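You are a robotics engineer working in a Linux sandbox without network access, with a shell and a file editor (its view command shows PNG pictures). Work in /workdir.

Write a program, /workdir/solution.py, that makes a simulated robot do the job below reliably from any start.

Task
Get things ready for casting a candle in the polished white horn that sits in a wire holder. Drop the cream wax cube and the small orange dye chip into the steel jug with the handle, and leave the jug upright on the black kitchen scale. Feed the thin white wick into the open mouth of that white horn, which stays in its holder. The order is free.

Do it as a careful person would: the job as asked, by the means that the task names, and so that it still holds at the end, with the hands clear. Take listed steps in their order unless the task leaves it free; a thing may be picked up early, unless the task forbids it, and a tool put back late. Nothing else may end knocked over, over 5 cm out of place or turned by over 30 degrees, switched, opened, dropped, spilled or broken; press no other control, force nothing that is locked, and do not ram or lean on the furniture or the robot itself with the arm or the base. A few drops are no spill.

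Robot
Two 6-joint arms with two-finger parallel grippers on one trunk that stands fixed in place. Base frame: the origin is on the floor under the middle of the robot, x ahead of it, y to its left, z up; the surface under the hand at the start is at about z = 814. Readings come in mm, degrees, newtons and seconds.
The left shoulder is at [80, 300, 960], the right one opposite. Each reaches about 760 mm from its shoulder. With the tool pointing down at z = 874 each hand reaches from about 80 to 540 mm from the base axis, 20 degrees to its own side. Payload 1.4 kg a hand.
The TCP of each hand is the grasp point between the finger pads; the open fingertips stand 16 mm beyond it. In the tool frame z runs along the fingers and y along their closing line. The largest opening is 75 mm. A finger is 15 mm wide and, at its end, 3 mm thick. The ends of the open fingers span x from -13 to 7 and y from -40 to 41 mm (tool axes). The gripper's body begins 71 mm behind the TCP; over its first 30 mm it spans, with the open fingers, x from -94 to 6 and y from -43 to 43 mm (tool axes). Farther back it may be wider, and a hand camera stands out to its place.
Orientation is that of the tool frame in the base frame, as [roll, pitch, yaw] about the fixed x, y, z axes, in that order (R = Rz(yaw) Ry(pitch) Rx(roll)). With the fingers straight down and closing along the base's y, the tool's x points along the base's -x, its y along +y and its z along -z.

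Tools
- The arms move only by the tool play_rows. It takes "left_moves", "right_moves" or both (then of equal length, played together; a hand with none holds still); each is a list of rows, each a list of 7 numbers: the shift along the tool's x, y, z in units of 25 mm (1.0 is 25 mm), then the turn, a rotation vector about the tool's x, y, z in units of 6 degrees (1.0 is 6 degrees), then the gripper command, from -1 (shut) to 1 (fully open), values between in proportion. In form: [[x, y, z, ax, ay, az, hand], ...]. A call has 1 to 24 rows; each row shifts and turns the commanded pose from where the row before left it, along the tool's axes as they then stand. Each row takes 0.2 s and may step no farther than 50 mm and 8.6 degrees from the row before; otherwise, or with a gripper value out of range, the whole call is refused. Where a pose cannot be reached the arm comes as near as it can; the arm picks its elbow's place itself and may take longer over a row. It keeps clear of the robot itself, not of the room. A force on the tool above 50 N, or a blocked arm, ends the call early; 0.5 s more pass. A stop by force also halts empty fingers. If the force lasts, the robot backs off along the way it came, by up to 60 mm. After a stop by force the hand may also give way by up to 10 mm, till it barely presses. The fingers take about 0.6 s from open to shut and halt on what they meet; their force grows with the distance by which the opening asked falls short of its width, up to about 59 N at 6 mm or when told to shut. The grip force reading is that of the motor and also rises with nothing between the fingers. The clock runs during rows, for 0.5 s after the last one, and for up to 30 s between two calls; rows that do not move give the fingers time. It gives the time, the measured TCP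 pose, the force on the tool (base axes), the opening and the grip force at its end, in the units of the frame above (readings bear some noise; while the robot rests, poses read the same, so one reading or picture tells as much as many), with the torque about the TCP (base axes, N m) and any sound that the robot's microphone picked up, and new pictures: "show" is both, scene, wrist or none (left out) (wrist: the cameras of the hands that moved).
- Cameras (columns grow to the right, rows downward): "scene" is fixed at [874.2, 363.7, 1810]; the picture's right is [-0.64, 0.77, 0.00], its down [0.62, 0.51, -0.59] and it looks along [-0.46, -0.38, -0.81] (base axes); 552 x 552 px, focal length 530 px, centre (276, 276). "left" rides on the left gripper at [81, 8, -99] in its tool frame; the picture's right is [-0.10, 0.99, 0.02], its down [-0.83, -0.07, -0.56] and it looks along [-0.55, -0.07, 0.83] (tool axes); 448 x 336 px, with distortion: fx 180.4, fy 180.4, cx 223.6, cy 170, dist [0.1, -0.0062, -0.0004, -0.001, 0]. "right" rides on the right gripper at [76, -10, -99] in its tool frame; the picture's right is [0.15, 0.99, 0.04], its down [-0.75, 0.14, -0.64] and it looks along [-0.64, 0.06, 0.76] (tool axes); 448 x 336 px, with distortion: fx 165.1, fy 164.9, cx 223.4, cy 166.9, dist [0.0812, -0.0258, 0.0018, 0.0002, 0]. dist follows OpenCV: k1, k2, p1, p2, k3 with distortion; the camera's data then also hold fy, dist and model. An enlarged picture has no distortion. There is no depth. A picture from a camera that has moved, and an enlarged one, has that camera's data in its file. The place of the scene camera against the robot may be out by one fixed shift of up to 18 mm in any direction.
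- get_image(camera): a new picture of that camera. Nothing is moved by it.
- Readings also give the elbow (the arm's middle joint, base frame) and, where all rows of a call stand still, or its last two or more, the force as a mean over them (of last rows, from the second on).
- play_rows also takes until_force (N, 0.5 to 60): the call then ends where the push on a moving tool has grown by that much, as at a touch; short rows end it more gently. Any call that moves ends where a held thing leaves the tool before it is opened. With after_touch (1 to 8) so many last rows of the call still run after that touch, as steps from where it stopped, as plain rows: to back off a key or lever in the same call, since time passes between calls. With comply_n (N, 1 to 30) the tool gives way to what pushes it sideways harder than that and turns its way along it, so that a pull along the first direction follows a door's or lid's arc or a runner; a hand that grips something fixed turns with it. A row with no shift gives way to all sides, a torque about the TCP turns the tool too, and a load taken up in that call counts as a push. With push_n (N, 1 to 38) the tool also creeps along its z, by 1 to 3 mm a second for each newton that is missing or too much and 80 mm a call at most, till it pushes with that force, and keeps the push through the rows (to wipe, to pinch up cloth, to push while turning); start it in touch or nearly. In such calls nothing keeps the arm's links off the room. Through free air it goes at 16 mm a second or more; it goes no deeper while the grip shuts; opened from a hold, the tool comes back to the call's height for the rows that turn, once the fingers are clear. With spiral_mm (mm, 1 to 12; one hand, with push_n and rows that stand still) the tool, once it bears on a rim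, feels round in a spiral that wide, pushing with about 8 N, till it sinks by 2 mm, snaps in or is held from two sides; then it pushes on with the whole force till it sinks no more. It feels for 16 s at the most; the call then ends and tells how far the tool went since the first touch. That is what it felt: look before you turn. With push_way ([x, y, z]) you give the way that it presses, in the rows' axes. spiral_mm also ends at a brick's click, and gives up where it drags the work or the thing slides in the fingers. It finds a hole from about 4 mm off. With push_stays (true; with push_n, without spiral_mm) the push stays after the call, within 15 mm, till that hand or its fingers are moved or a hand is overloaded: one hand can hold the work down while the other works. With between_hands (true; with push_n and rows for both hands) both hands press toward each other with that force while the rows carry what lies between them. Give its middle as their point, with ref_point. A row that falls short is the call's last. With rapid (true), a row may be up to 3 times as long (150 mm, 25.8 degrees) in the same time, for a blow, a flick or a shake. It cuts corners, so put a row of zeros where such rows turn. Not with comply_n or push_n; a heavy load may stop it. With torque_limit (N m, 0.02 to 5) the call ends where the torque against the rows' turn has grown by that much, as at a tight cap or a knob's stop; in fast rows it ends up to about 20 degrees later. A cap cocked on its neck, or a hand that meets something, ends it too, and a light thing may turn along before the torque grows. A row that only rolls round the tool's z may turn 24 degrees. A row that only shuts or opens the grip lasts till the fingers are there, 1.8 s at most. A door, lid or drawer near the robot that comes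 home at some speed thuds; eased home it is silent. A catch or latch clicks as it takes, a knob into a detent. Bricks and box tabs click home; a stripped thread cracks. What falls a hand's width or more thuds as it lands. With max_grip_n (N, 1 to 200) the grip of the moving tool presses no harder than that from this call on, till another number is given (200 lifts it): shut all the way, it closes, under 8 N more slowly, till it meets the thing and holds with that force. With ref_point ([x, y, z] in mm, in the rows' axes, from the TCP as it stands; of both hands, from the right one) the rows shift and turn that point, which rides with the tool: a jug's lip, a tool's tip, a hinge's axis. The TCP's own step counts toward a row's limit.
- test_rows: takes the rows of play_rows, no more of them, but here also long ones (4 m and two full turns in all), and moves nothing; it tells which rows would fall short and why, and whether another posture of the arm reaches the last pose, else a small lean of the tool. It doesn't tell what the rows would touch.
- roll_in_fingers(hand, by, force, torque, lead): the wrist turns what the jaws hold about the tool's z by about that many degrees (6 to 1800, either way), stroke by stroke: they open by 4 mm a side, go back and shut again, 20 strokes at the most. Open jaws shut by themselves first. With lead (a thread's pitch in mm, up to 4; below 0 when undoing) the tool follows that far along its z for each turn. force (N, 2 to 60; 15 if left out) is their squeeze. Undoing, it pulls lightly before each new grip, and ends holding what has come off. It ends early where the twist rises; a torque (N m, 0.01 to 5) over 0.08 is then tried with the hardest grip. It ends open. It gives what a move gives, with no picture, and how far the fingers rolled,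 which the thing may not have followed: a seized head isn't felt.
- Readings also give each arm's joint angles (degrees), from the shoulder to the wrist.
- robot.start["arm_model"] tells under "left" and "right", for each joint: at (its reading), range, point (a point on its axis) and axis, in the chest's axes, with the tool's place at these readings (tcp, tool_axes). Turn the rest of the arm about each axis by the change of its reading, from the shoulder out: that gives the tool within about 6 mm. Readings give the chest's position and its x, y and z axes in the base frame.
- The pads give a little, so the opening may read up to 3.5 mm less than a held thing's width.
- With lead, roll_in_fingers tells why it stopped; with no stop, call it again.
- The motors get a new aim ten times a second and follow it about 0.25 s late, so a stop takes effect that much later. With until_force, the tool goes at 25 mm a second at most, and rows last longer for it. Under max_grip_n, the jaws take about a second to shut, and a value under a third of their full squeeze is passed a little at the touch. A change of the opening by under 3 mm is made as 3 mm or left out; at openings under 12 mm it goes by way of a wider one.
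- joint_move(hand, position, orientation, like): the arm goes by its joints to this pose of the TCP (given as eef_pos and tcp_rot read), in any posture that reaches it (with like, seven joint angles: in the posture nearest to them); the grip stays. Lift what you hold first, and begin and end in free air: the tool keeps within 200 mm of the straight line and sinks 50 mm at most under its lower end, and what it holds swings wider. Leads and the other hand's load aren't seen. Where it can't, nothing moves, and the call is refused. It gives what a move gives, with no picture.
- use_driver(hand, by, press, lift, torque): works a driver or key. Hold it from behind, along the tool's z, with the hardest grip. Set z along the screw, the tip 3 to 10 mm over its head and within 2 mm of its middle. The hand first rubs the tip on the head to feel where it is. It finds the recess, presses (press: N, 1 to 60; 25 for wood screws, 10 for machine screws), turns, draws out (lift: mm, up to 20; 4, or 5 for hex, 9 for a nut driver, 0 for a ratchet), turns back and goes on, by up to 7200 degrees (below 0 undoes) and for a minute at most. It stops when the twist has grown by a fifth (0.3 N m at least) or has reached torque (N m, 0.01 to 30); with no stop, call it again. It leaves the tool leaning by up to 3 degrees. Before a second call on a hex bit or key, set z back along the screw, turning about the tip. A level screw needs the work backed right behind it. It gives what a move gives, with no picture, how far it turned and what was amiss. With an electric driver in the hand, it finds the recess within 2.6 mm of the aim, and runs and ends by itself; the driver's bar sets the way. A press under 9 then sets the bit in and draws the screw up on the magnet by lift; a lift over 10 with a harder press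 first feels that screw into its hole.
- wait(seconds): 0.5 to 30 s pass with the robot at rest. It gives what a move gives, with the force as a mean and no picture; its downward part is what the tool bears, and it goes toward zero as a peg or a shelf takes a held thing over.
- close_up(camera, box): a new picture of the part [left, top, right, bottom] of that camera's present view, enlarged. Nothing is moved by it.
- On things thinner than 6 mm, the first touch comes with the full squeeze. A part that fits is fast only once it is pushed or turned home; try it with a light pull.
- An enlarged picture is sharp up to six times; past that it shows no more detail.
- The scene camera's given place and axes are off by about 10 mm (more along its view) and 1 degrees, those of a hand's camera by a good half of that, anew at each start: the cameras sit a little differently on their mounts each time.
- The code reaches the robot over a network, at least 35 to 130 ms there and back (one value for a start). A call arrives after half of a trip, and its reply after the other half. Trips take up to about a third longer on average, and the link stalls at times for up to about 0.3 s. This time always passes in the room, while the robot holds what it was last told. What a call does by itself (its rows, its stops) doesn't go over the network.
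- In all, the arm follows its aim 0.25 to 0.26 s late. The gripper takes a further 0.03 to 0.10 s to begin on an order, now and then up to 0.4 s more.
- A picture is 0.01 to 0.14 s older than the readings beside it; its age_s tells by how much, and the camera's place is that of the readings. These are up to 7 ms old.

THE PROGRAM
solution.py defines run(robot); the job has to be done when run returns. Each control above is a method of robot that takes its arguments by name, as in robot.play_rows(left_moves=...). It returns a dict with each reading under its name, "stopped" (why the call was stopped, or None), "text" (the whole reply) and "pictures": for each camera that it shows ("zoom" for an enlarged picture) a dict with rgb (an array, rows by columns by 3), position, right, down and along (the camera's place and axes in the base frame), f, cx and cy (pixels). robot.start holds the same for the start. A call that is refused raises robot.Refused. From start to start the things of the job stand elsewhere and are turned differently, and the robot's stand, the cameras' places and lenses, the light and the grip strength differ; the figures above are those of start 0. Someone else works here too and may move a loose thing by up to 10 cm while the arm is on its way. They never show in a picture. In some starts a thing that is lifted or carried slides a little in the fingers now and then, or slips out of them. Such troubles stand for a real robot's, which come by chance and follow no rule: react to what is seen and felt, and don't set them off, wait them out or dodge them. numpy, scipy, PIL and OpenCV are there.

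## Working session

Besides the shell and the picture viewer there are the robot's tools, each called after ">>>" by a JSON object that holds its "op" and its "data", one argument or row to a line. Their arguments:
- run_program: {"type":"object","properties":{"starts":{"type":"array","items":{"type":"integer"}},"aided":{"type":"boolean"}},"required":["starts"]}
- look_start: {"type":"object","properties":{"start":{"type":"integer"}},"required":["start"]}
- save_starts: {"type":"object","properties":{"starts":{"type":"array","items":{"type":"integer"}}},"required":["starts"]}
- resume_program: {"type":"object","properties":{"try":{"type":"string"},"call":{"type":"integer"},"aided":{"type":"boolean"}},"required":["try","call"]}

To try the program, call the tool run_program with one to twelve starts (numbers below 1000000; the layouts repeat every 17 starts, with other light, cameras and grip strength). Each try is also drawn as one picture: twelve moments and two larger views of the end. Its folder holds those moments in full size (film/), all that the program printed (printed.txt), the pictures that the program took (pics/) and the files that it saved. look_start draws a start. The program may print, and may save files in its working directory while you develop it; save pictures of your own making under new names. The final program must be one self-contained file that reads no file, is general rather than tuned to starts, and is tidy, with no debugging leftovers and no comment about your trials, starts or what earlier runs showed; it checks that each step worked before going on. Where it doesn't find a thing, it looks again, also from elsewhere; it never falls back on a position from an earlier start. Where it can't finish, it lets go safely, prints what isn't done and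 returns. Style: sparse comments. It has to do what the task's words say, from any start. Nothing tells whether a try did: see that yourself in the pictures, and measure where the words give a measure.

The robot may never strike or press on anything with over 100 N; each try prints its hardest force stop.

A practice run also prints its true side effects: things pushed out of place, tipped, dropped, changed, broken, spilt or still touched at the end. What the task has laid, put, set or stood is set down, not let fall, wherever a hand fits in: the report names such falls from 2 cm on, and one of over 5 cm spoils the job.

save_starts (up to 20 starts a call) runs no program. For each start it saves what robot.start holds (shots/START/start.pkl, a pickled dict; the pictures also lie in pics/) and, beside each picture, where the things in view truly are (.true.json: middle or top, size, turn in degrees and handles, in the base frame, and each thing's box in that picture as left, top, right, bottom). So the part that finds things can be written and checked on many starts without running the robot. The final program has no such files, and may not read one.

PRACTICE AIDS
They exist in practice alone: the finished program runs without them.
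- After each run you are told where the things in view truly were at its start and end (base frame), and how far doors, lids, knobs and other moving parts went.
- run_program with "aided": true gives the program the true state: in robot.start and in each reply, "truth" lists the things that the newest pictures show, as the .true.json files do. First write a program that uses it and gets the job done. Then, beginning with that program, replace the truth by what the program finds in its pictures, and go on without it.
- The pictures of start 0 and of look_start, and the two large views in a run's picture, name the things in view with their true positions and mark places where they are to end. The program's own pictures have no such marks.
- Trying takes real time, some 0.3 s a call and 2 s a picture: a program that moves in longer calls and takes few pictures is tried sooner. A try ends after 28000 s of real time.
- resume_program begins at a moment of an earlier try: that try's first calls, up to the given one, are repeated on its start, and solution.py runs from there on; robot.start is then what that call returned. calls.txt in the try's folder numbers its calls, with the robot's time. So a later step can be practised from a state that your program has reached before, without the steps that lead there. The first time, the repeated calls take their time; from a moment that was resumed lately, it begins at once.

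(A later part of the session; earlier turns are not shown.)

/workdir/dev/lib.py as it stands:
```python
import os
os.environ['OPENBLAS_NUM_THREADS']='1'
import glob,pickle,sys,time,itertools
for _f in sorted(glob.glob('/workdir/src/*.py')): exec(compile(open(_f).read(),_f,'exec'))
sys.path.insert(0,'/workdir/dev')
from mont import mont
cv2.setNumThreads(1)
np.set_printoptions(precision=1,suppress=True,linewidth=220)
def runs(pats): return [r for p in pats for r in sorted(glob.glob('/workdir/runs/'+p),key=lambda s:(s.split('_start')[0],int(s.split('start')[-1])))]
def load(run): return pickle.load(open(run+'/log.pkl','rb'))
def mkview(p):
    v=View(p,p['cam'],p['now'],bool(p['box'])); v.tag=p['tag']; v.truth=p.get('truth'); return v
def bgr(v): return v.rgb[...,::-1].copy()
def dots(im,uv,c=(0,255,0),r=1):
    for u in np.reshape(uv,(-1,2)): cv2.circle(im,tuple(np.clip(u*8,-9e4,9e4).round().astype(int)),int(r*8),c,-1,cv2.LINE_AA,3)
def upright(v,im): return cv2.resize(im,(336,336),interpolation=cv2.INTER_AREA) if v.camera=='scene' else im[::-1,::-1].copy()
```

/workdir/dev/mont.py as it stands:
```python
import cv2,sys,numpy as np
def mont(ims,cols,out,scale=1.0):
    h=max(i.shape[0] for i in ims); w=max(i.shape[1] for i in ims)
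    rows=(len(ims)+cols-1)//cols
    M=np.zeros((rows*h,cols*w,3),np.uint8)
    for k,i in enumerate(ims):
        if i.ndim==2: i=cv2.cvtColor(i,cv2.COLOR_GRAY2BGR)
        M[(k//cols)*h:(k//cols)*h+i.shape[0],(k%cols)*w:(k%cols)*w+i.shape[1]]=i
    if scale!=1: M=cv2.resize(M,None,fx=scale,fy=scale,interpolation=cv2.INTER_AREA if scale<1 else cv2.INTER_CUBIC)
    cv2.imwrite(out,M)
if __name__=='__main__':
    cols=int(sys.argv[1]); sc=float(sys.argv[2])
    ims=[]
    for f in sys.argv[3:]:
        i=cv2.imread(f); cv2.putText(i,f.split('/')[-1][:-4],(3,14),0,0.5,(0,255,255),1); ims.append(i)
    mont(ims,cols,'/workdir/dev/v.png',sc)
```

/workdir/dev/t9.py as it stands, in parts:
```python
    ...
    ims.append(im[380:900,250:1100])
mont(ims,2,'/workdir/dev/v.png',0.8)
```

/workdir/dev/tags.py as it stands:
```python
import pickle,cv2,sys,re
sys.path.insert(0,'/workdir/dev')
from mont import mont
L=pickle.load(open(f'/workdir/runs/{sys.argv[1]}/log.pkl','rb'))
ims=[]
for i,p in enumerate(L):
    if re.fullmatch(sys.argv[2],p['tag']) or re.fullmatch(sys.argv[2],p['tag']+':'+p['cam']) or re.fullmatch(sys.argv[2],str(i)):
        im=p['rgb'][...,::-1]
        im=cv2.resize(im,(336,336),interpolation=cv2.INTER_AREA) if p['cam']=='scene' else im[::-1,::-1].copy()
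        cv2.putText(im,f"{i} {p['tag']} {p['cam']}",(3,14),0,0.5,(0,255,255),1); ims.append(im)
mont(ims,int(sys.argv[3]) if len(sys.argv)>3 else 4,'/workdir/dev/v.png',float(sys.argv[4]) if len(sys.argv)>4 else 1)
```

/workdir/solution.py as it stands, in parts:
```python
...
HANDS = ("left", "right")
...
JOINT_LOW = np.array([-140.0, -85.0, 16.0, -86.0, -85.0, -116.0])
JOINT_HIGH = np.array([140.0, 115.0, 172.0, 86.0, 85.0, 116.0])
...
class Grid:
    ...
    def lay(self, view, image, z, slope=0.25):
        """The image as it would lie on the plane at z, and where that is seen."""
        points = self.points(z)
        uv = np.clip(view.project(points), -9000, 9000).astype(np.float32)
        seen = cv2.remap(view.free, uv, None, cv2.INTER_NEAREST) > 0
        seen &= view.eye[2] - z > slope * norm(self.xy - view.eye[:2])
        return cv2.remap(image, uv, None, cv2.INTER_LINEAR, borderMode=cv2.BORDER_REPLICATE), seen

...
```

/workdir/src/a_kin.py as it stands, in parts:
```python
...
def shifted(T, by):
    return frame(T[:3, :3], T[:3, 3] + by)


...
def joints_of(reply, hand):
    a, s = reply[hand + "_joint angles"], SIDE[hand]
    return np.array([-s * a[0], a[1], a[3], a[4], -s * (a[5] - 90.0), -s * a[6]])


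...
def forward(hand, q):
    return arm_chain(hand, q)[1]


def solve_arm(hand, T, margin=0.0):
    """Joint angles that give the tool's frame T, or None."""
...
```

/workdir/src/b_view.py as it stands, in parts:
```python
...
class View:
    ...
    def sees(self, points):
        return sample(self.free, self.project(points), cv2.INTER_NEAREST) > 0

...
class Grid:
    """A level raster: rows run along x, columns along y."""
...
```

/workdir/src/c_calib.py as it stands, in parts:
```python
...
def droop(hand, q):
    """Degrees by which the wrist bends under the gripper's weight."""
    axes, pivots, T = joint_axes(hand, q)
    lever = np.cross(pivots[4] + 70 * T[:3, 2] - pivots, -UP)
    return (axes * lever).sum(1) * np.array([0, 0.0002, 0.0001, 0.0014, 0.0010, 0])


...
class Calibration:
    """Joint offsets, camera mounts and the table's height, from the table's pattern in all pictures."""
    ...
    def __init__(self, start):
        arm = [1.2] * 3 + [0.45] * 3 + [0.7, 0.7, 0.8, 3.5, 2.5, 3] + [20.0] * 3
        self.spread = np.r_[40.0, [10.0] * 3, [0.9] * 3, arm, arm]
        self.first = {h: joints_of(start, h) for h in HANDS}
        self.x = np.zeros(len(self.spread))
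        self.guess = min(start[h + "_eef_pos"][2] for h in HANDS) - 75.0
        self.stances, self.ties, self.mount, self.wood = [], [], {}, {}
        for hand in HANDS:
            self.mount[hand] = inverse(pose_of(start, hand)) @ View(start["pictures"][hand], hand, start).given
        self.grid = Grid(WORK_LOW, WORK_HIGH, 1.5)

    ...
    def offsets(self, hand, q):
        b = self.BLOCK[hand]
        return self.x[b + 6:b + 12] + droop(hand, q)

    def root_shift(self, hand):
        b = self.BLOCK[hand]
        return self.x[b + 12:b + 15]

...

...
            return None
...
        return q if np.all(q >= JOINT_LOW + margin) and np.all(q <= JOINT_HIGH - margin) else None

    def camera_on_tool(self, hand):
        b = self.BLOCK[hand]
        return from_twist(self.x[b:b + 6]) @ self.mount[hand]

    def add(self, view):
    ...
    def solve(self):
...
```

```bash
cd /workdir && python - <<'E'
s=open('src/c_calib.py').read()
s=s.replace("[1.5, 1.2, 1.5, 3, 2.5, 3] + [20.0] * 3","[0.7, 0.7, 0.8, 3.5, 2.5, 3] + [20.0] * 3")
s=s.replace("        self.tcp_spread = 4.0\n","").replace("self.tcp_spread","3.5")
s=s.replace("np.array([0, 0, 0.0004, 0.0014, 0.0010, 0])","np.array([0, 0.0002, 0.0001, 0.0014, 0.0010, 0])")
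s=s.replace("[13.0] * 3, [0.9] * 3","[10.0] * 3, [0.9] * 3")
s=s.replace('''    def camera_on_tool(self, hand):''','''    def tool(self, hand, q):
        """The tool's true frame at the joint readings q."""
        return shifted(forward(hand, q + self.offsets(hand, q)), self.root_shift(hand))

    def joints(self, hand, T, margin=0.0):
        """The joint readings at which the tool truly is at T, or None."""
        q = solve_arm(hand, shifted(T, -self.root_shift(hand)), -20.0)
        if q is None:
            return None
        q = q - self.offsets(hand, q)
        return q if np.all(q >= JOINT_LOW + margin) and np.all(q <= JOINT_HIGH - margin) else None

    def camera_on_tool(self, hand):''')
open('src/c_calib.py','w').write(s)
E
cat > dev/t10.py <<'E'
exec(open('/workdir/dev/lib.py').read())
def chip_err(v,cal):
    t=v.truth['dye chip']; P=np.array(t['centre']); P[2]+=cal.table-t['foot_top_z'][0]
    if not v.sees(P): return None
    G=Grid(P-25,P+25,.5); o,s=G.lay(v,v.rgb,P[2]); o=o.astype(float); r=(o[...,0]-o[...,1])/(o.sum(2)+60)
    m=r>(r.max()+np.median(r))/2
    if r.max()-np.median(r)<0.08: return None
    xy=G.xy[m]; return (xy.min(0)+xy.max(0))/2-P[:2]
for run in runs(sys.argv[1:]):
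    L=load(run); st=dict(L[0]['now'],pictures={p['cam']:p for p in L[:3]})
    t0=time.time(); cal=Calibration(st); V=[mkview(p) for p in L[:25]]
    for v in V: cal.add(v)
    sup=cal.solve(); t1=time.time()
    zt=L[24]['truth']['wax cube']['foot_top_z'][0]
    E=np.array([e for v in V[3:] if v.enlarged and (e:=chip_err(v,cal)) is not None])
    print(run[-7:],f'sup {sup:.0f} dz {cal.table-zt:.1f} chip',np.median(E,0),'sc',cal.x[1:7],sum(len(t[2]) for t in cal.ties if 'scene' in (t[0].camera,t[1].camera)),'L',cal.x[13:19],'R',cal.x[28:34],'tcp',*[cal.tool(h,cal.first[h])[:3,3]-forward(h,cal.first[h])[:3,3] for h in HANDS])
    pickle.dump((cal,V),open(run+'/cal.pkl','wb'))
E
cat > dev/par.sh <<'E'
#!/bin/bash
# usage: par.sh script [args] : runs on the standard sets in two halves
python "$@" '004_*' '005_start[0-4]' > /tmp/a.txt 2>&1 &
python "$@" '005_start[5-9]' '005_start1?' > /tmp/b.txt 2>&1
wait; cat /tmp/a.txt /tmp/b.txt
E
chmod +x dev/par.sh; dev/par.sh dev/t10.py
```

```text
_start7 sup 717 dz -0.1 chip [0.1 0.4] sc [ 4.1 -2.   3.6 -0.  -1.3  0.2] 233 L [-0.3  0.4 -1.   2.9 -1.3  2.2] R [-0.7 -0.  -0.1 -4.3 -2.7 -2.6] tcp [-0.7 -0.6  0.1] [ 0.6 -0.1  0.2]
start13 sup 611 dz 1.5 chip [0.8 0. ] sc [-4.  10.7  6.3 -0.3  0.6 -0.1] 243 L [ 0.1  0.4 -0.5 -4.1 -0.6 -0.4] R [-0.3  0.2 -0.2 -0.8 -1.3 -4.2] tcp [-1.2 -0.2  1.1] [ 1.5  0.8 -0.1]
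_start0 sup 726 dz 0.5 chip [ 0.  -0.5] sc [-5.1  5.1  5.4 -0.2 -0.7 -0.6] 269 L [ 0.1  0.  -0.3 -0.6 -0.4 -0.7] R [-0.8  0.4 -0.7  0.3 -3.  -1. ] tcp [-1.   1.1 -0.1] [ 0.4 -0.6 -0.1]
_start1 sup 542 dz 1.2 chip [ 0.5 -0.1] sc [ 0.5  6.2 14.9 -1.5  0.5  0.3] 209 L [ 0.2  0.2 -0.6  5.1  1.4  1.3] R [-0.   0.5 -0.9  0.5  0.5 -3.9] tcp [-0.8  0.2  1.6] [ 0.1 -1.3  0.3]
_start2 sup 460 dz -1.6 chip [ 2.  -1.8] sc [ 6.   4.3 -4.5  0.7  0.5 -0.5] 151 L [ 0.3  0.2 -0.1 -4.   0.4 -1.8] R [-0.8  0.5 -0.5  1.7 -2.8  2.6] tcp [ 0.4 -0.8  0.1] [0.1 0.1 0. ]
_start3 sup 793 dz 0.3 chip [0.1 0.4] sc [-0.5  5.9  0.6  0.3 -0.1 -0.3] 265 L [-0.3  0.6 -0.7  2.6 -1.9  0.8] R [ 0.1 -0.3  0.1 -6.1 -0.3  2.6] tcp [-0.4  1.1  0.4] [ 0.5 -0.4  0.9]
_start4 sup 473 dz 0.5 chip [-0.2 -1.2] sc [ 4.7  6.3 -1.3  0.2  0.8 -0.1] 188 L [ 0.2  0.3 -0.5 -2.5  0.4 -0.3] R [-0.1  0.4 -0.2  4.7  1.1 -2.7] tcp [ 0.3 -0.5  1. ] [-1.  -0.4 -0.3]
_start5 sup 640 dz 0.2 chip [ 0.  -0.5] sc [ 3.2  0.8 -7.7  0.6 -0.1  0.5] 204 L [ 0.   0.5  0.3  4.2 -1.  -1.9] R [-0.8  0.2  0.  -0.4 -1.5  3.2] tcp [-3.  -0.8 -0.5] [ 1.6  1.4 -0.2]
_start6 sup 483 dz 1.3 chip [-0.5  0.5] sc [-5.3  9.4 -0.6  0.3  0.5  0.1] 238 L [-0.3  0.3 -0.4 -3.1 -1.9  0.6] R [ 0.4 -0.1 -0.  -0.7  1.6 -2. ] tcp [-1.  -0.1 -0.3] [1.1 1.1 0.2]
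_start8 sup 411 dz -2.0 chip [ 1.  -0.5] sc [ 5.2 10.5  2.  -0.2  0.5 -0.1] 177 L [ 0.3  0.2 -0.3  3.3 -0.   1.4] R [-0.5  0.1 -0.4  1.1 -0.5 -4.8] tcp [-1.3  0.5  0.8] [-0.4 -1.2 -0.2]
_start9 sup 285 dz 0.2 chip [0.8 1.5] sc [0. 0. 0. 0. 0. 0.] 0 L [ 0.5 -0.1 -0.  -1.8  2.1  4. ] R [-0.4  0.1 -0.5  0.2 -1.6 -0.1] tcp [ 0.3 -0.5 -0.2] [-0.3  0.6 -0.4]
start10 sup 504 dz 0.1 chip [-0.2 -1. ] sc [ 1.1 15.  -1.9  0.6  1.3 -0.1] 157 L [ 0.4  0.1 -0.1 -2.7 -0.8 -0.4] R [-0.6 -0.1  0.2 -1.7 -1.6 -0.1] tcp [-1.4 -0.1  1.1] [ 0.9 -0.8 -0.3]
start11 sup 634 dz 1.1 chip [ 0.2 -0.8] sc [-6.2 -3.5 10.7  0.7  0.1 -0.8] 229 L [ 0.5  0.2  0.1  1.5  1.9 -1.2] R [-0.2 -0.1  0.1  1.2  0.1  3.1] tcp [ 0.8 -0.9 -1.2] [-0.   0.6  0.8]
start15 sup 885 dz 1.1 chip [ 0.1 -0.2] sc [-0.7  4.4 10.3 -0.6  0.1  0.6] 335 L [ 0.1  0.4 -0.7  1.8 -0.3  0.4] R [-0.   0.6 -1.  -0.1  0.7 -0.2] tcp [-0.9  0.2  0.5] [ 0.1 -0.8 -0.1]
```

```bash
cd /workdir && python - <<'E'
exec(open('/workdir/dev/lib.py').read())
ims=[]
for run in runs(['004_*','005_*']):
    L=load(run); p=[p for p in L if p['tag']=='surveyZ'][0]; im=p['rgb'][...,::-1].copy(); cv2.putText(im,run.split('start')[-1],(5,25),0,0.9,(0,255,255),2); ims.append(im)
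mont(ims,5,'dev/v.png',0.72)
E
```

```text
(no output)
```

View /workdir/dev/v.png

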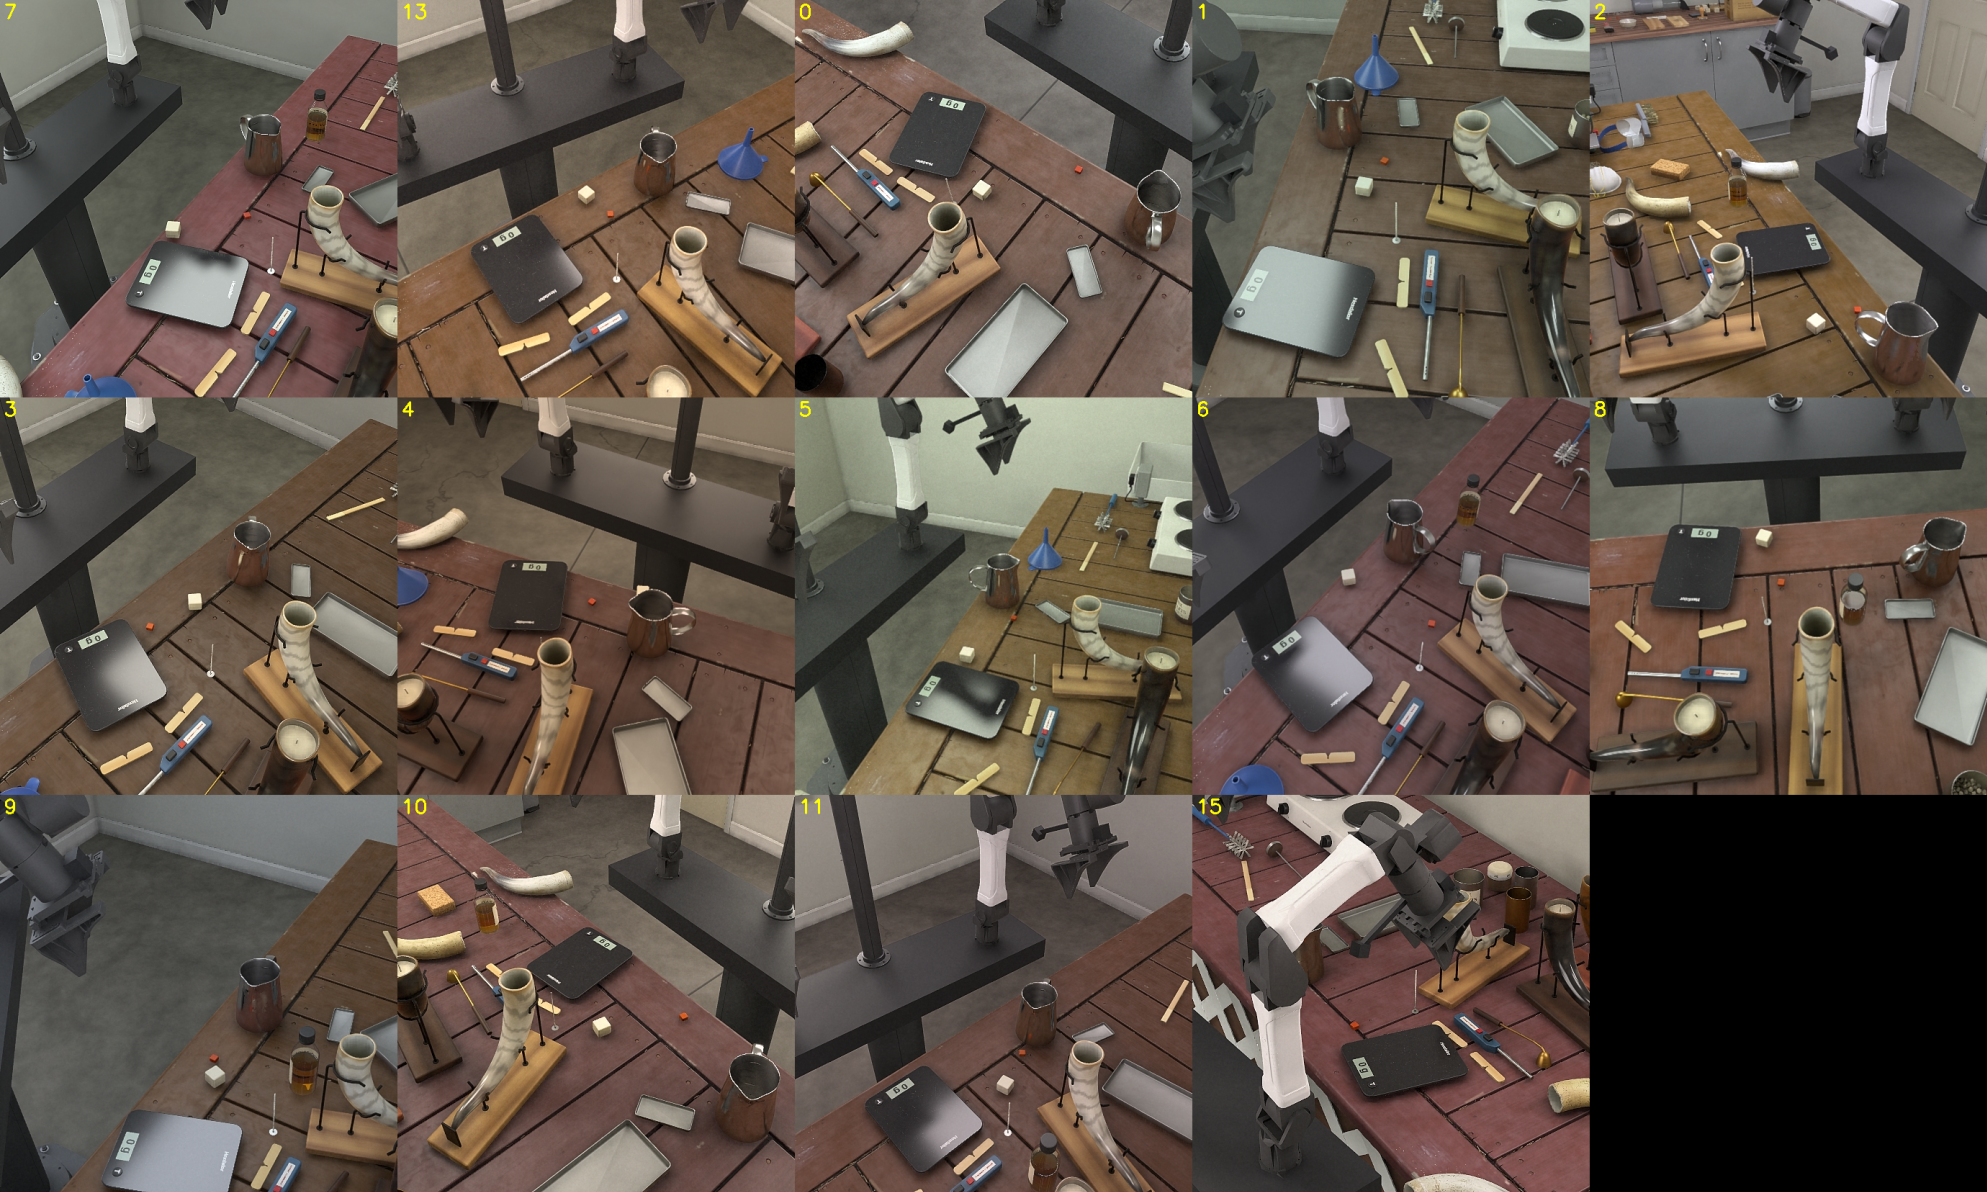

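```bash
cd /workdir && python dev/tags.py 005_start9 'survey[LR]?|home' 4 1
```

```text
(no output)
```

View /workdir/dev/v.png

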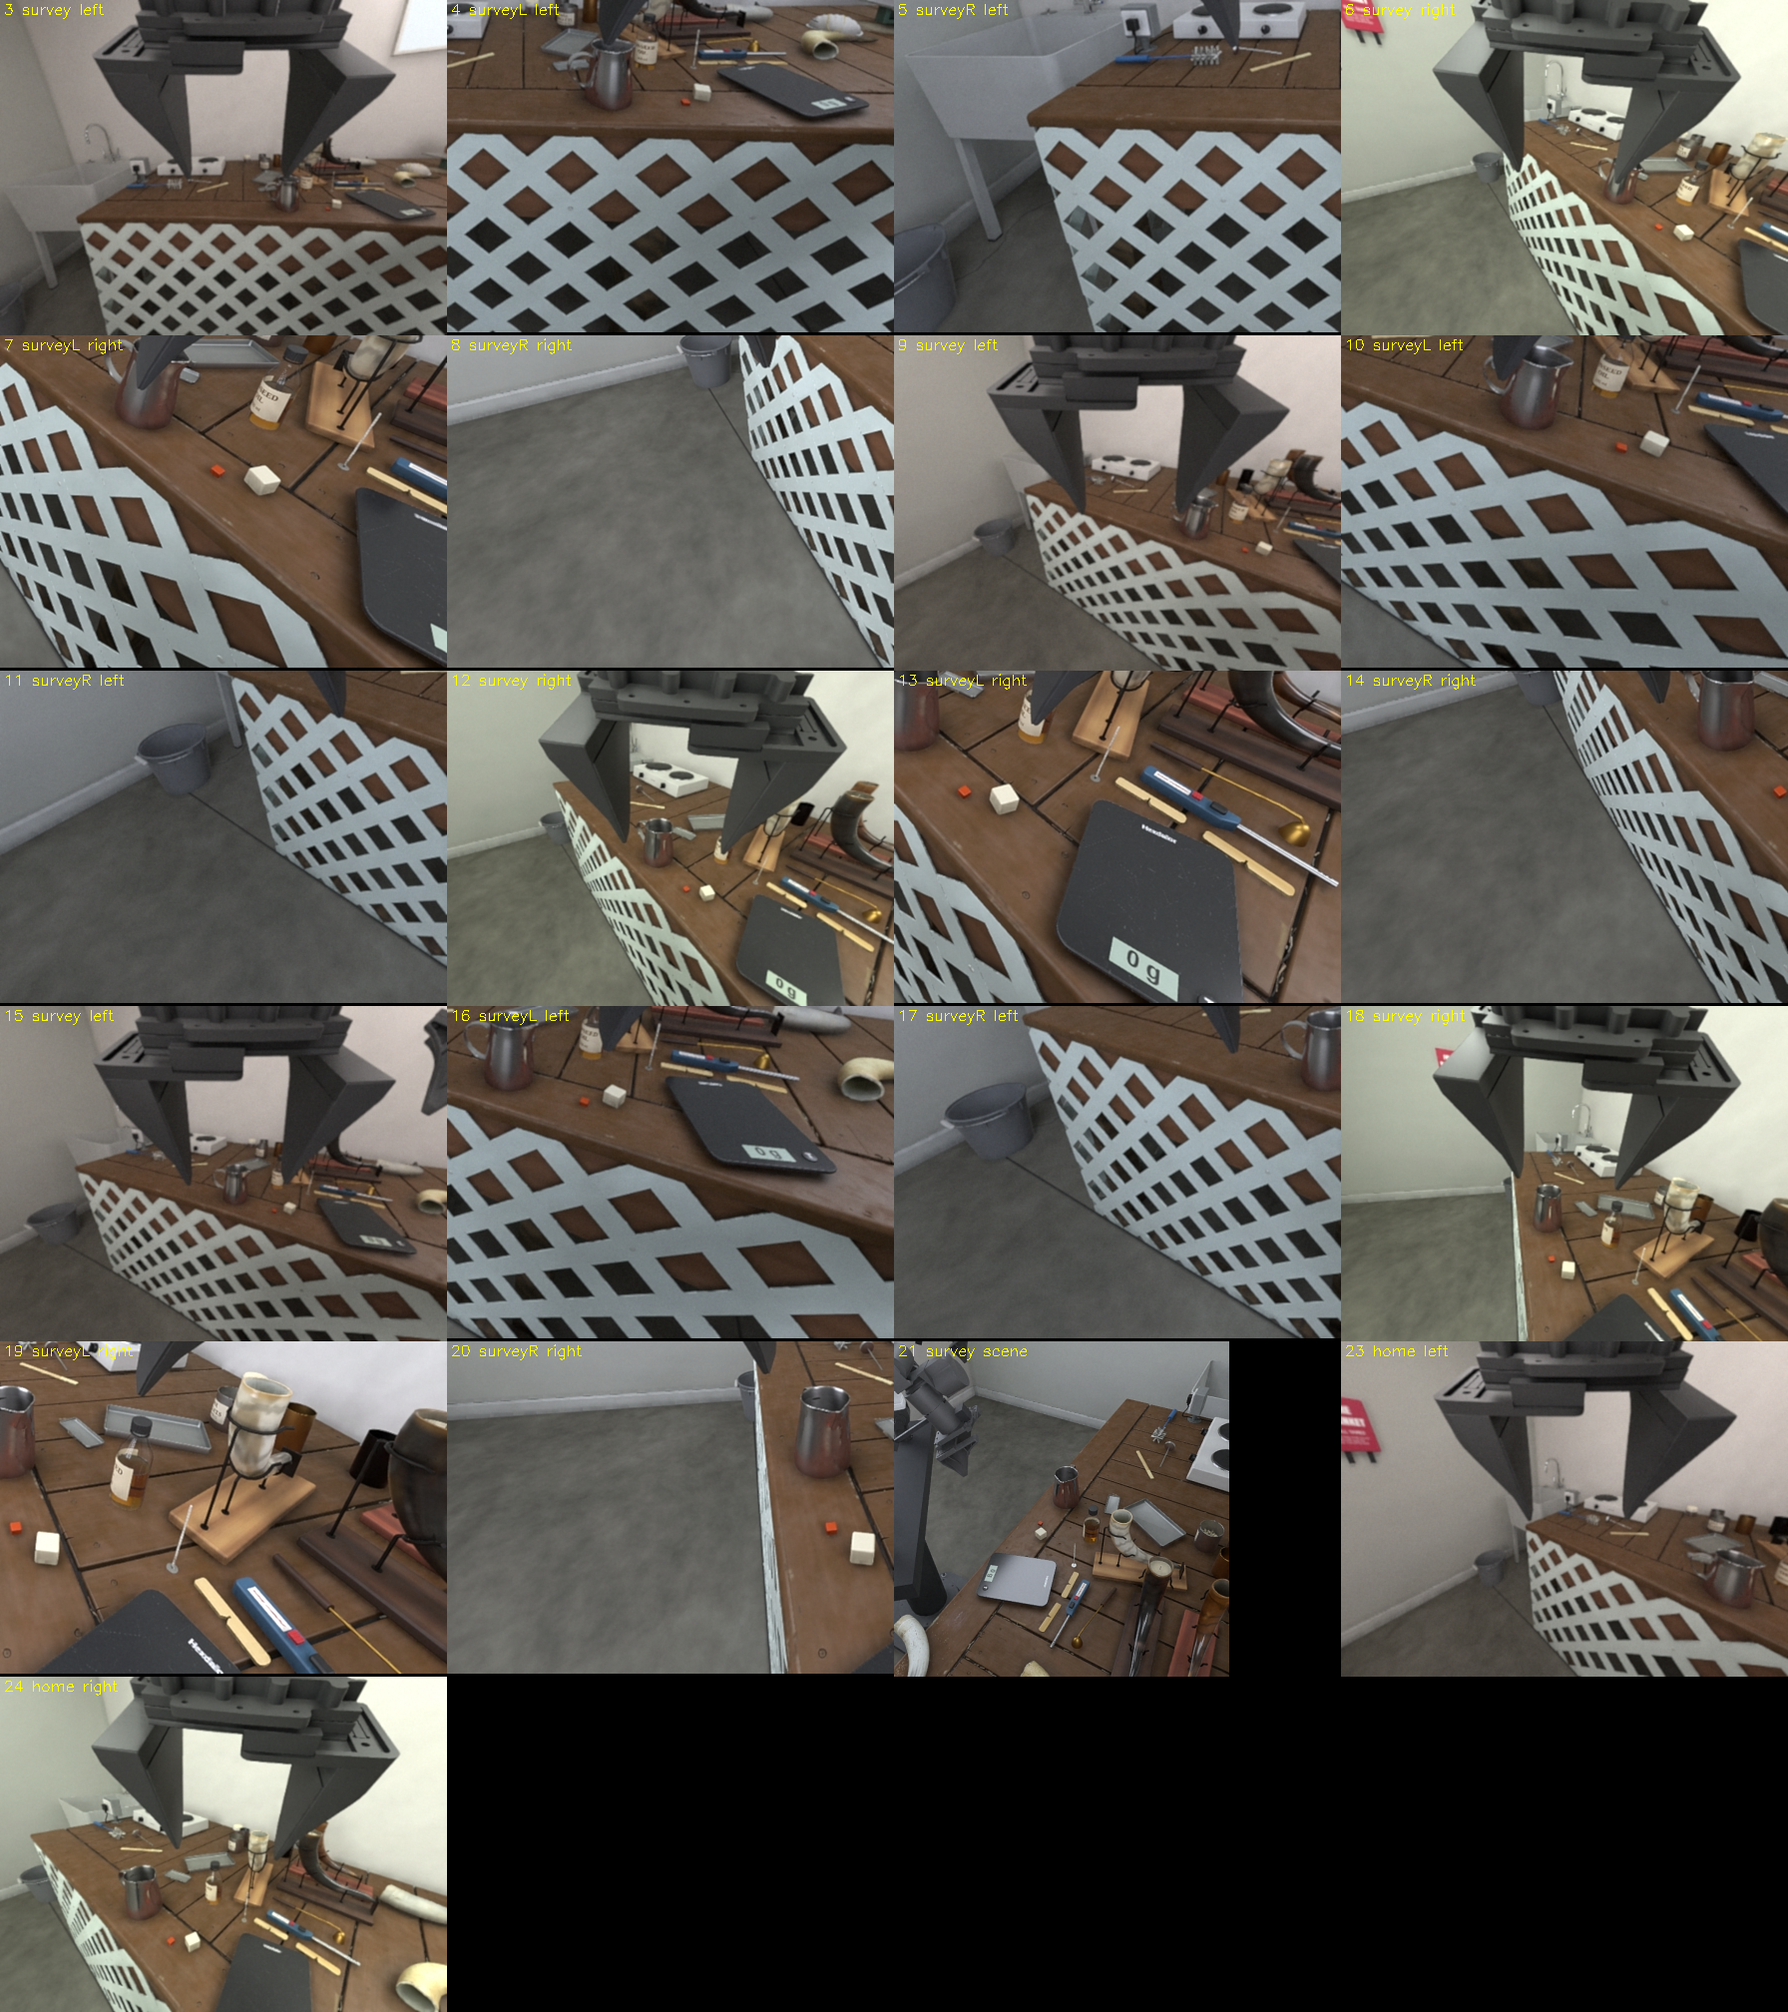

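```bash
cd /workdir && cat dev/summ.py; python - <<'E'
import json,glob,pickle,numpy as np
for s in range(20):
    T={}
    for f in glob.glob(f'shots/{s}/**/*.true.json',recursive=True):
        d=json.load(open(f)); d=d if isinstance(d,list) else d.get('things',d)
        for t in (d if isinstance(d,list) else d.values()): T[t['name']]=t
    st=pickle.load(open(f'shots/{s}/start.pkl','rb'))
    def c(n): 
        t=T.get(n); return '%4d %4d'%tuple((t.get('centre') or t.get('top'))[:2]) if t else '   -    -'
    def y(n): t=T.get(n); return '%4d'%t['yaw'] if t else '   -'
    print(f'{s:2d}','cube',c('wax cube'),'chip',c('dye chip'),'jug',c('big wax jug'),y('big wax jug'),'pan',c('kitchen scale pan'),y('kitchen scale'),'wick',c('tabbed wick'),'horn',c('polished horn'),y('polished horn'),'L',np.round(st['left_eef_pos']),'R',np.round(st['right_eef_pos']))
print({n:(t.get('size'),t.get('centre')) for n,t in T.items()})
E
```

```text
import json,pickle,sys
import numpy as np
for s in range(int(sys.argv[1]),int(sys.argv[2])):
    T={}
    for c in ['scene','left','right']:
        for t in json.load(open(f'shots/{s}/pics/000_{c}.true.json'))['things']:
            T.setdefault(t['name'],t)
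    d=pickle.load(open(f'shots/{s}/start.pkl','rb'))
    print('==',s,d['left_eef_pos'],d['right_eef_pos'],d['pictures']['scene']['position'],d['pictures']['scene']['f'],d['chest position'])
    for n in ['wax cube','dye chip','big wax jug','kitchen scale pan','kitchen scale','tabbed wick','polished horn']:
        t=T.get(n)
        if t is None: print('   ',n,'NONE');continue
        print('   ',n,t.get('centre',t.get('top')),t['size'],t['yaw'],t.get('tilt'),t.get('foot_top_z'),t.get('handles',''))
 0 cube  528  -94 chip  354   27 jug  381  222   32 pan  498 -264  -66 wick  586 -122 horn  755  -25  -14 L [496. 302. 884.] R [ 397. -302.  884.]
 1 cube  475  -39 chip  514   41 jug  395  144  136 pan  402 -294 -105 wick  541 -162 horn  746 -120  -16 L [309. 299. 885.] R [ 397. -298.  884.]
 2 cube  480   32 chip  380   43 jug  406  165  -52 pan  435 -207 -108 wick  541 -120 horn  710  -55  -18 L [393. 302. 893.] R [ 398. -303.  884.]
 3 cube  456   29 chip  417  -78 jug  485  202  120 pan  441 -218 -113 wick  583  -91 horn  780  -58  -20 L [399. 303. 892.] R [ 401. -301.  890.]
 4 cube  316   60 chip  387  -34 jug  411  139  112 pan  452 -161  -65 wick  573  -42 horn  727   61   12 L [394. 299. 888.] R [ 398. -299.  884.]
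 5 cube  407   34 chip  443  209 jug  357  267 -151 pan  483  -78  -84 wick  584   18 horn  742  103   22 L [497. 301. 856.] R [ 397. -303.  884.]
 6 cube  327   52 chip  548   71 jug  389  206   -8 pan  438 -173  -99 wick  586  -28 horn  734   56   -9 L [499. 301. 891.] R [ 397. -297.  884.]
 7 cube  420  -21 chip  544   92 jug  483  286  151 pan  537 -118  -79 wick  651  -20 horn  817   11    6 L [398. 301. 886.] R [ 394. -303.  885.]
 8 cube  370  -62 chip  483  -28 jug  474  279  -68 pan  449 -205  -97 wick  570  -59 horn  773   29   -4 L [308. 303. 885.] R [ 397. -301.  884.]
 9 cube  529 -270 chip  534 -218 jug  653  -99   60 pan  452 -434 -112 wick  607 -405 horn  793 -470  -22 L [398. 299. 887.] R [ 397. -299.  884.]
10 cube  508    1 chip  353   79 jug  412  298 -147 pan  445 -186  -80 wick  578  -64 horn  740   13   22 L [302. 302. 888.] R [ 396. -304.  884.]
11 cube  471   41 chip  420  132 jug  372  222  124 pan  445 -138  -86 wick  558  -23 horn  704   78   -8 L [498. 300. 885.] R [ 397. -300.  884.]
12 cube  396   38 chip  586  -41 jug  524  146   99 pan  514 -200  -90 wick  619  -94 horn  796   -5   -9 L [398. 300. 885.] R [ 397. -302.  884.]
13 cube  354   30 chip  424   55 jug  367  205  152 pan  473 -161  -83 wick  568  -11 horn  743   89   17 L [393. 299. 893.] R [ 397. -300.  884.]
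14 cube  445  102 chip  484   11 jug  385  268  119 pan  457 -126 -102 wick  586   29 horn  750  127    0 L [496. 302. 884.] R [ 396. -301.  884.]
15 cube  341   73 chip  417  -47 jug  435  187  131 pan  433 -200 -110 wick  545  -83 horn  736  -64    8 L [398. 302. 885.] R [ 396. -303.  884.]
16 cube  324  -81 chip  431  -62 jug  392  227  -90 pan  417 -214  -82 wick  556  -86 horn  707  -45  -13 L [499. 297. 885.] R [ 397. -300.  884.]
17 cube  528  -94 chip  354   27 jug  381  222   32 pan  498 -264  -66 wick  586 -122 horn  755  -25  -14 L [496. 302. 884.] R [ 397. -299.  884.]
18 cube  475  -39 chip  514   41 jug  395  144  136 pan  402 -294 -105 wick  541 -162 horn  746 -120  -16 L [308. 298. 885.] R [ 397. -303.  884.]
19 cube  480   32 chip  380   43 jug  406  165  -52 pan  435 -207 -108 wick  541 -120 horn  710  -55  -18 L [392. 303. 890.] R [ 398. -303.  884.]
{'wax cube': ([28.0, 28.0, 24.0], [480.0, 32.0, 806.0]), 'big wax jug': ([140.0, 96.0, 123.0], [406.0, 165.0, 855.0]), 'dye chip': ([14.0, 14.0, 9.0], [380.0, 43.0, 798.0]), 'kitchen scale pan': ([136.0, 130.0], None), 'tabbed wick': ([14.0, 13.0, 101.0], [541.0, -120.0, 844.0]), 'polished horn': ([218.0, 54.0, 178.0], [710.0, -55.0, 929.0]), 'kitchen scale tare button': (None, [327.0, -226.0, 811.0]), 'kitchen scale': ([158.0, 205.0, 17.0], [419.0, -202.0, 802.0]), 'linseed oil bottle': ([50.0, 50.0, 138.0], [416.0, -438.0, 863.0]), 'oil bottle cap': ([28.0, 28.0, 15.0], [416.0, -438.0, 927.0]), 'funnel': ([126.0, 107.0, 116.0], [446.0, 420.0, 852.0]), 'slotted wick bar': ([93.0, 17.0, 5.0], [554.0, -193.0, 796.0]), 'dye tray': ([98.0, 43.0, 7.0], [566.0, 218.0, 797.0]), 'lighter button': (None, [601.0, -236.0, 816.0]), 'lighter safety slide': (None, [604.0, -210.0, 815.0])}
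```

```bash
cd /workdir && python - <<'E'
exec(open('/workdir/dev/lib.py').read())
for r in ['005_start9']:
    L=load('runs/'+r)
    for i,p in enumerate(L[:25]):
        if not p['box']: print(i,p['cam'],np.array(p['position']),np.array(p['along']),'' if p['cam']=='scene' else (np.array(p['now'][p['cam']+'_eef_pos']),joints_of(p['now'],p['cam'])))
    for n,t in L[24]['truth'].items(): print(n,t.get('centre',t.get('top')),t.get('size'),t.get('yaw'),t.get('foot_top_z'))
E
```

```text
0 scene [  429.5 -1020.   1648.9] [ 0.1  0.7 -0.7] 
1 right [ 316.3 -303.7  984.8] [ 0.6  0.  -0.8] (array([ 396.8, -299.3,  884.1]), array([ 0.3, 26.8, 93.3, 59.9,  0.4, -0.2]))
2 left [311.  306.5 989.1] [ 0.7 -0.  -0.8] (array([397.9, 299.4, 887. ]), array([-0.3, 26.7, 92.8, 60.3, -0.3,  0.3]))
3 left [ 250.8  421.  1163.5] [ 0.8 -0.5 -0.3] (array([ 357.4,  351.3, 1121. ]), array([16.6,  0.8, 71.8, 85.1, 22.3, 41.9]))
6 right [ 141.2  -46.6 1150. ] [ 0.9  0.2 -0.5] (array([ 255.3,  -22.2, 1095.2]), array([59.1, 10.8, 65.9, 85.6, 19.2, 46.1]))
9 left [ 208.8  222.3 1171.8] [ 0.9 -0.1 -0.5] (array([ 324.7,  204.2, 1107. ]), array([-20.7,  -0.1,  74.5,  85.7,  -5.1, -14.5]))
12 right [ 215.2 -215.9 1171.1] [ 0.8  0.1 -0.6] (array([ 324.7, -202.1, 1104.6]), array([21.4,  0.4, 74.5, 85.8,  5.8, 15.1]))
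15 left [ 134.8   52.4 1150.1] [ 0.9 -0.2 -0.4] (array([ 253.9,   23.6, 1095.2]), array([-59. ,  10.6,  65.9,  85.8, -18.8, -45.8]))
18 right [ 251.  -416.1 1167.1] [ 0.8  0.5 -0.4] (array([ 354.6, -352.5, 1123.5]), array([-17.1,  -0.1,  72.1,  85.1, -22.5, -42.2]))
21 scene [  429.5 -1020.   1648.9] [ 0.1  0.7 -0.7] 
23 left [ 224.5  319.9 1198.5] [ 0.9  0.1 -0.3] (array([ 350.7,  325.2, 1152.8]), array([ 4.7, -1. , 65.6, 85.7, -0.5, -0.4]))
24 right [ 230.5 -320.  1199.2] [ 0.9 -0.  -0.4] (array([ 349.8, -325.9, 1151.2]), array([-5.3, -1.1, 66. , 85.7, -0.3, -0.3]))
wax cube [529.0, -270.0, 798.0] [28.0, 28.0, 24.0] -150.0 [786.0, 810.0]
big wax jug [653.0, -99.0, 847.0] [138.0, 95.0, 122.0] 60.0 [786.0, 908.0]
dye chip [534.0, -218.0, 791.0] [14.0, 14.0, 9.0] 137.0 [786.0, 796.0]
kitchen scale pan [452.0, -434.0, 803.0] [135.0, 129.0] -112.0 None
tabbed wick [607.0, -405.0, 836.0] [14.0, 13.0, 100.0] -130.0 [786.0, 886.0]
polished horn [793.0, -470.0, 920.0] [215.0, 53.0, 176.0] -22.0 [831.0, 1009.0]
kitchen scale [437.0, -428.0, 795.0] [157.0, 203.0, 17.0] -112.0 [786.0, 803.0]
kitchen scale tare button [344.0, -445.0, 804.0] None None None
slotted wick bar [507.0, -561.0, 789.0] [92.0, 17.0, 5.0] -132.0 [786.0, 791.0]
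oil bottle cap [682.0, -315.0, 919.0] [27.0, 27.0, 15.0] -168.0 [911.0, 926.0]
linseed oil bottle [682.0, -315.0, 855.0] [50.0, 50.0, 137.0] -168.0 [786.0, 923.0]
lighter safety slide [585.0, -528.0, 807.0] None None None
long lighter [559.0, -559.0, 796.0] [217.0, 24.0, 18.0] -130.0 [786.0, 805.0]
lighter button [568.0, -548.0, 809.0] None None None
candle snuffer [626.0, -582.0, 803.0] [209.0, 30.0, 35.0] -137.0 [785.0, 821.0]
```

```bash
cd /workdir && cat > dev/t13.py <<'E'
exec(open('/workdir/dev/lib.py').read())
ims=[]
for run in runs(sys.argv[1:]):
    cal,V=pickle.load(open(run+'/cal.pkl','rb'))
    for i in (4,19,22):
        v=V[i]; im=bgr(v); ims.append(upright(v,im.copy())); im[v.wood&(v.free>0)]=(0,200,0); im[v.free==0]//=3; ims.append(upright(v,im))
mont(ims,6,'dev/v.png',0.74)
E
python dev/t13.py '005_start[1258]' 005_start11 004_start7
```

```text
(no output)
```

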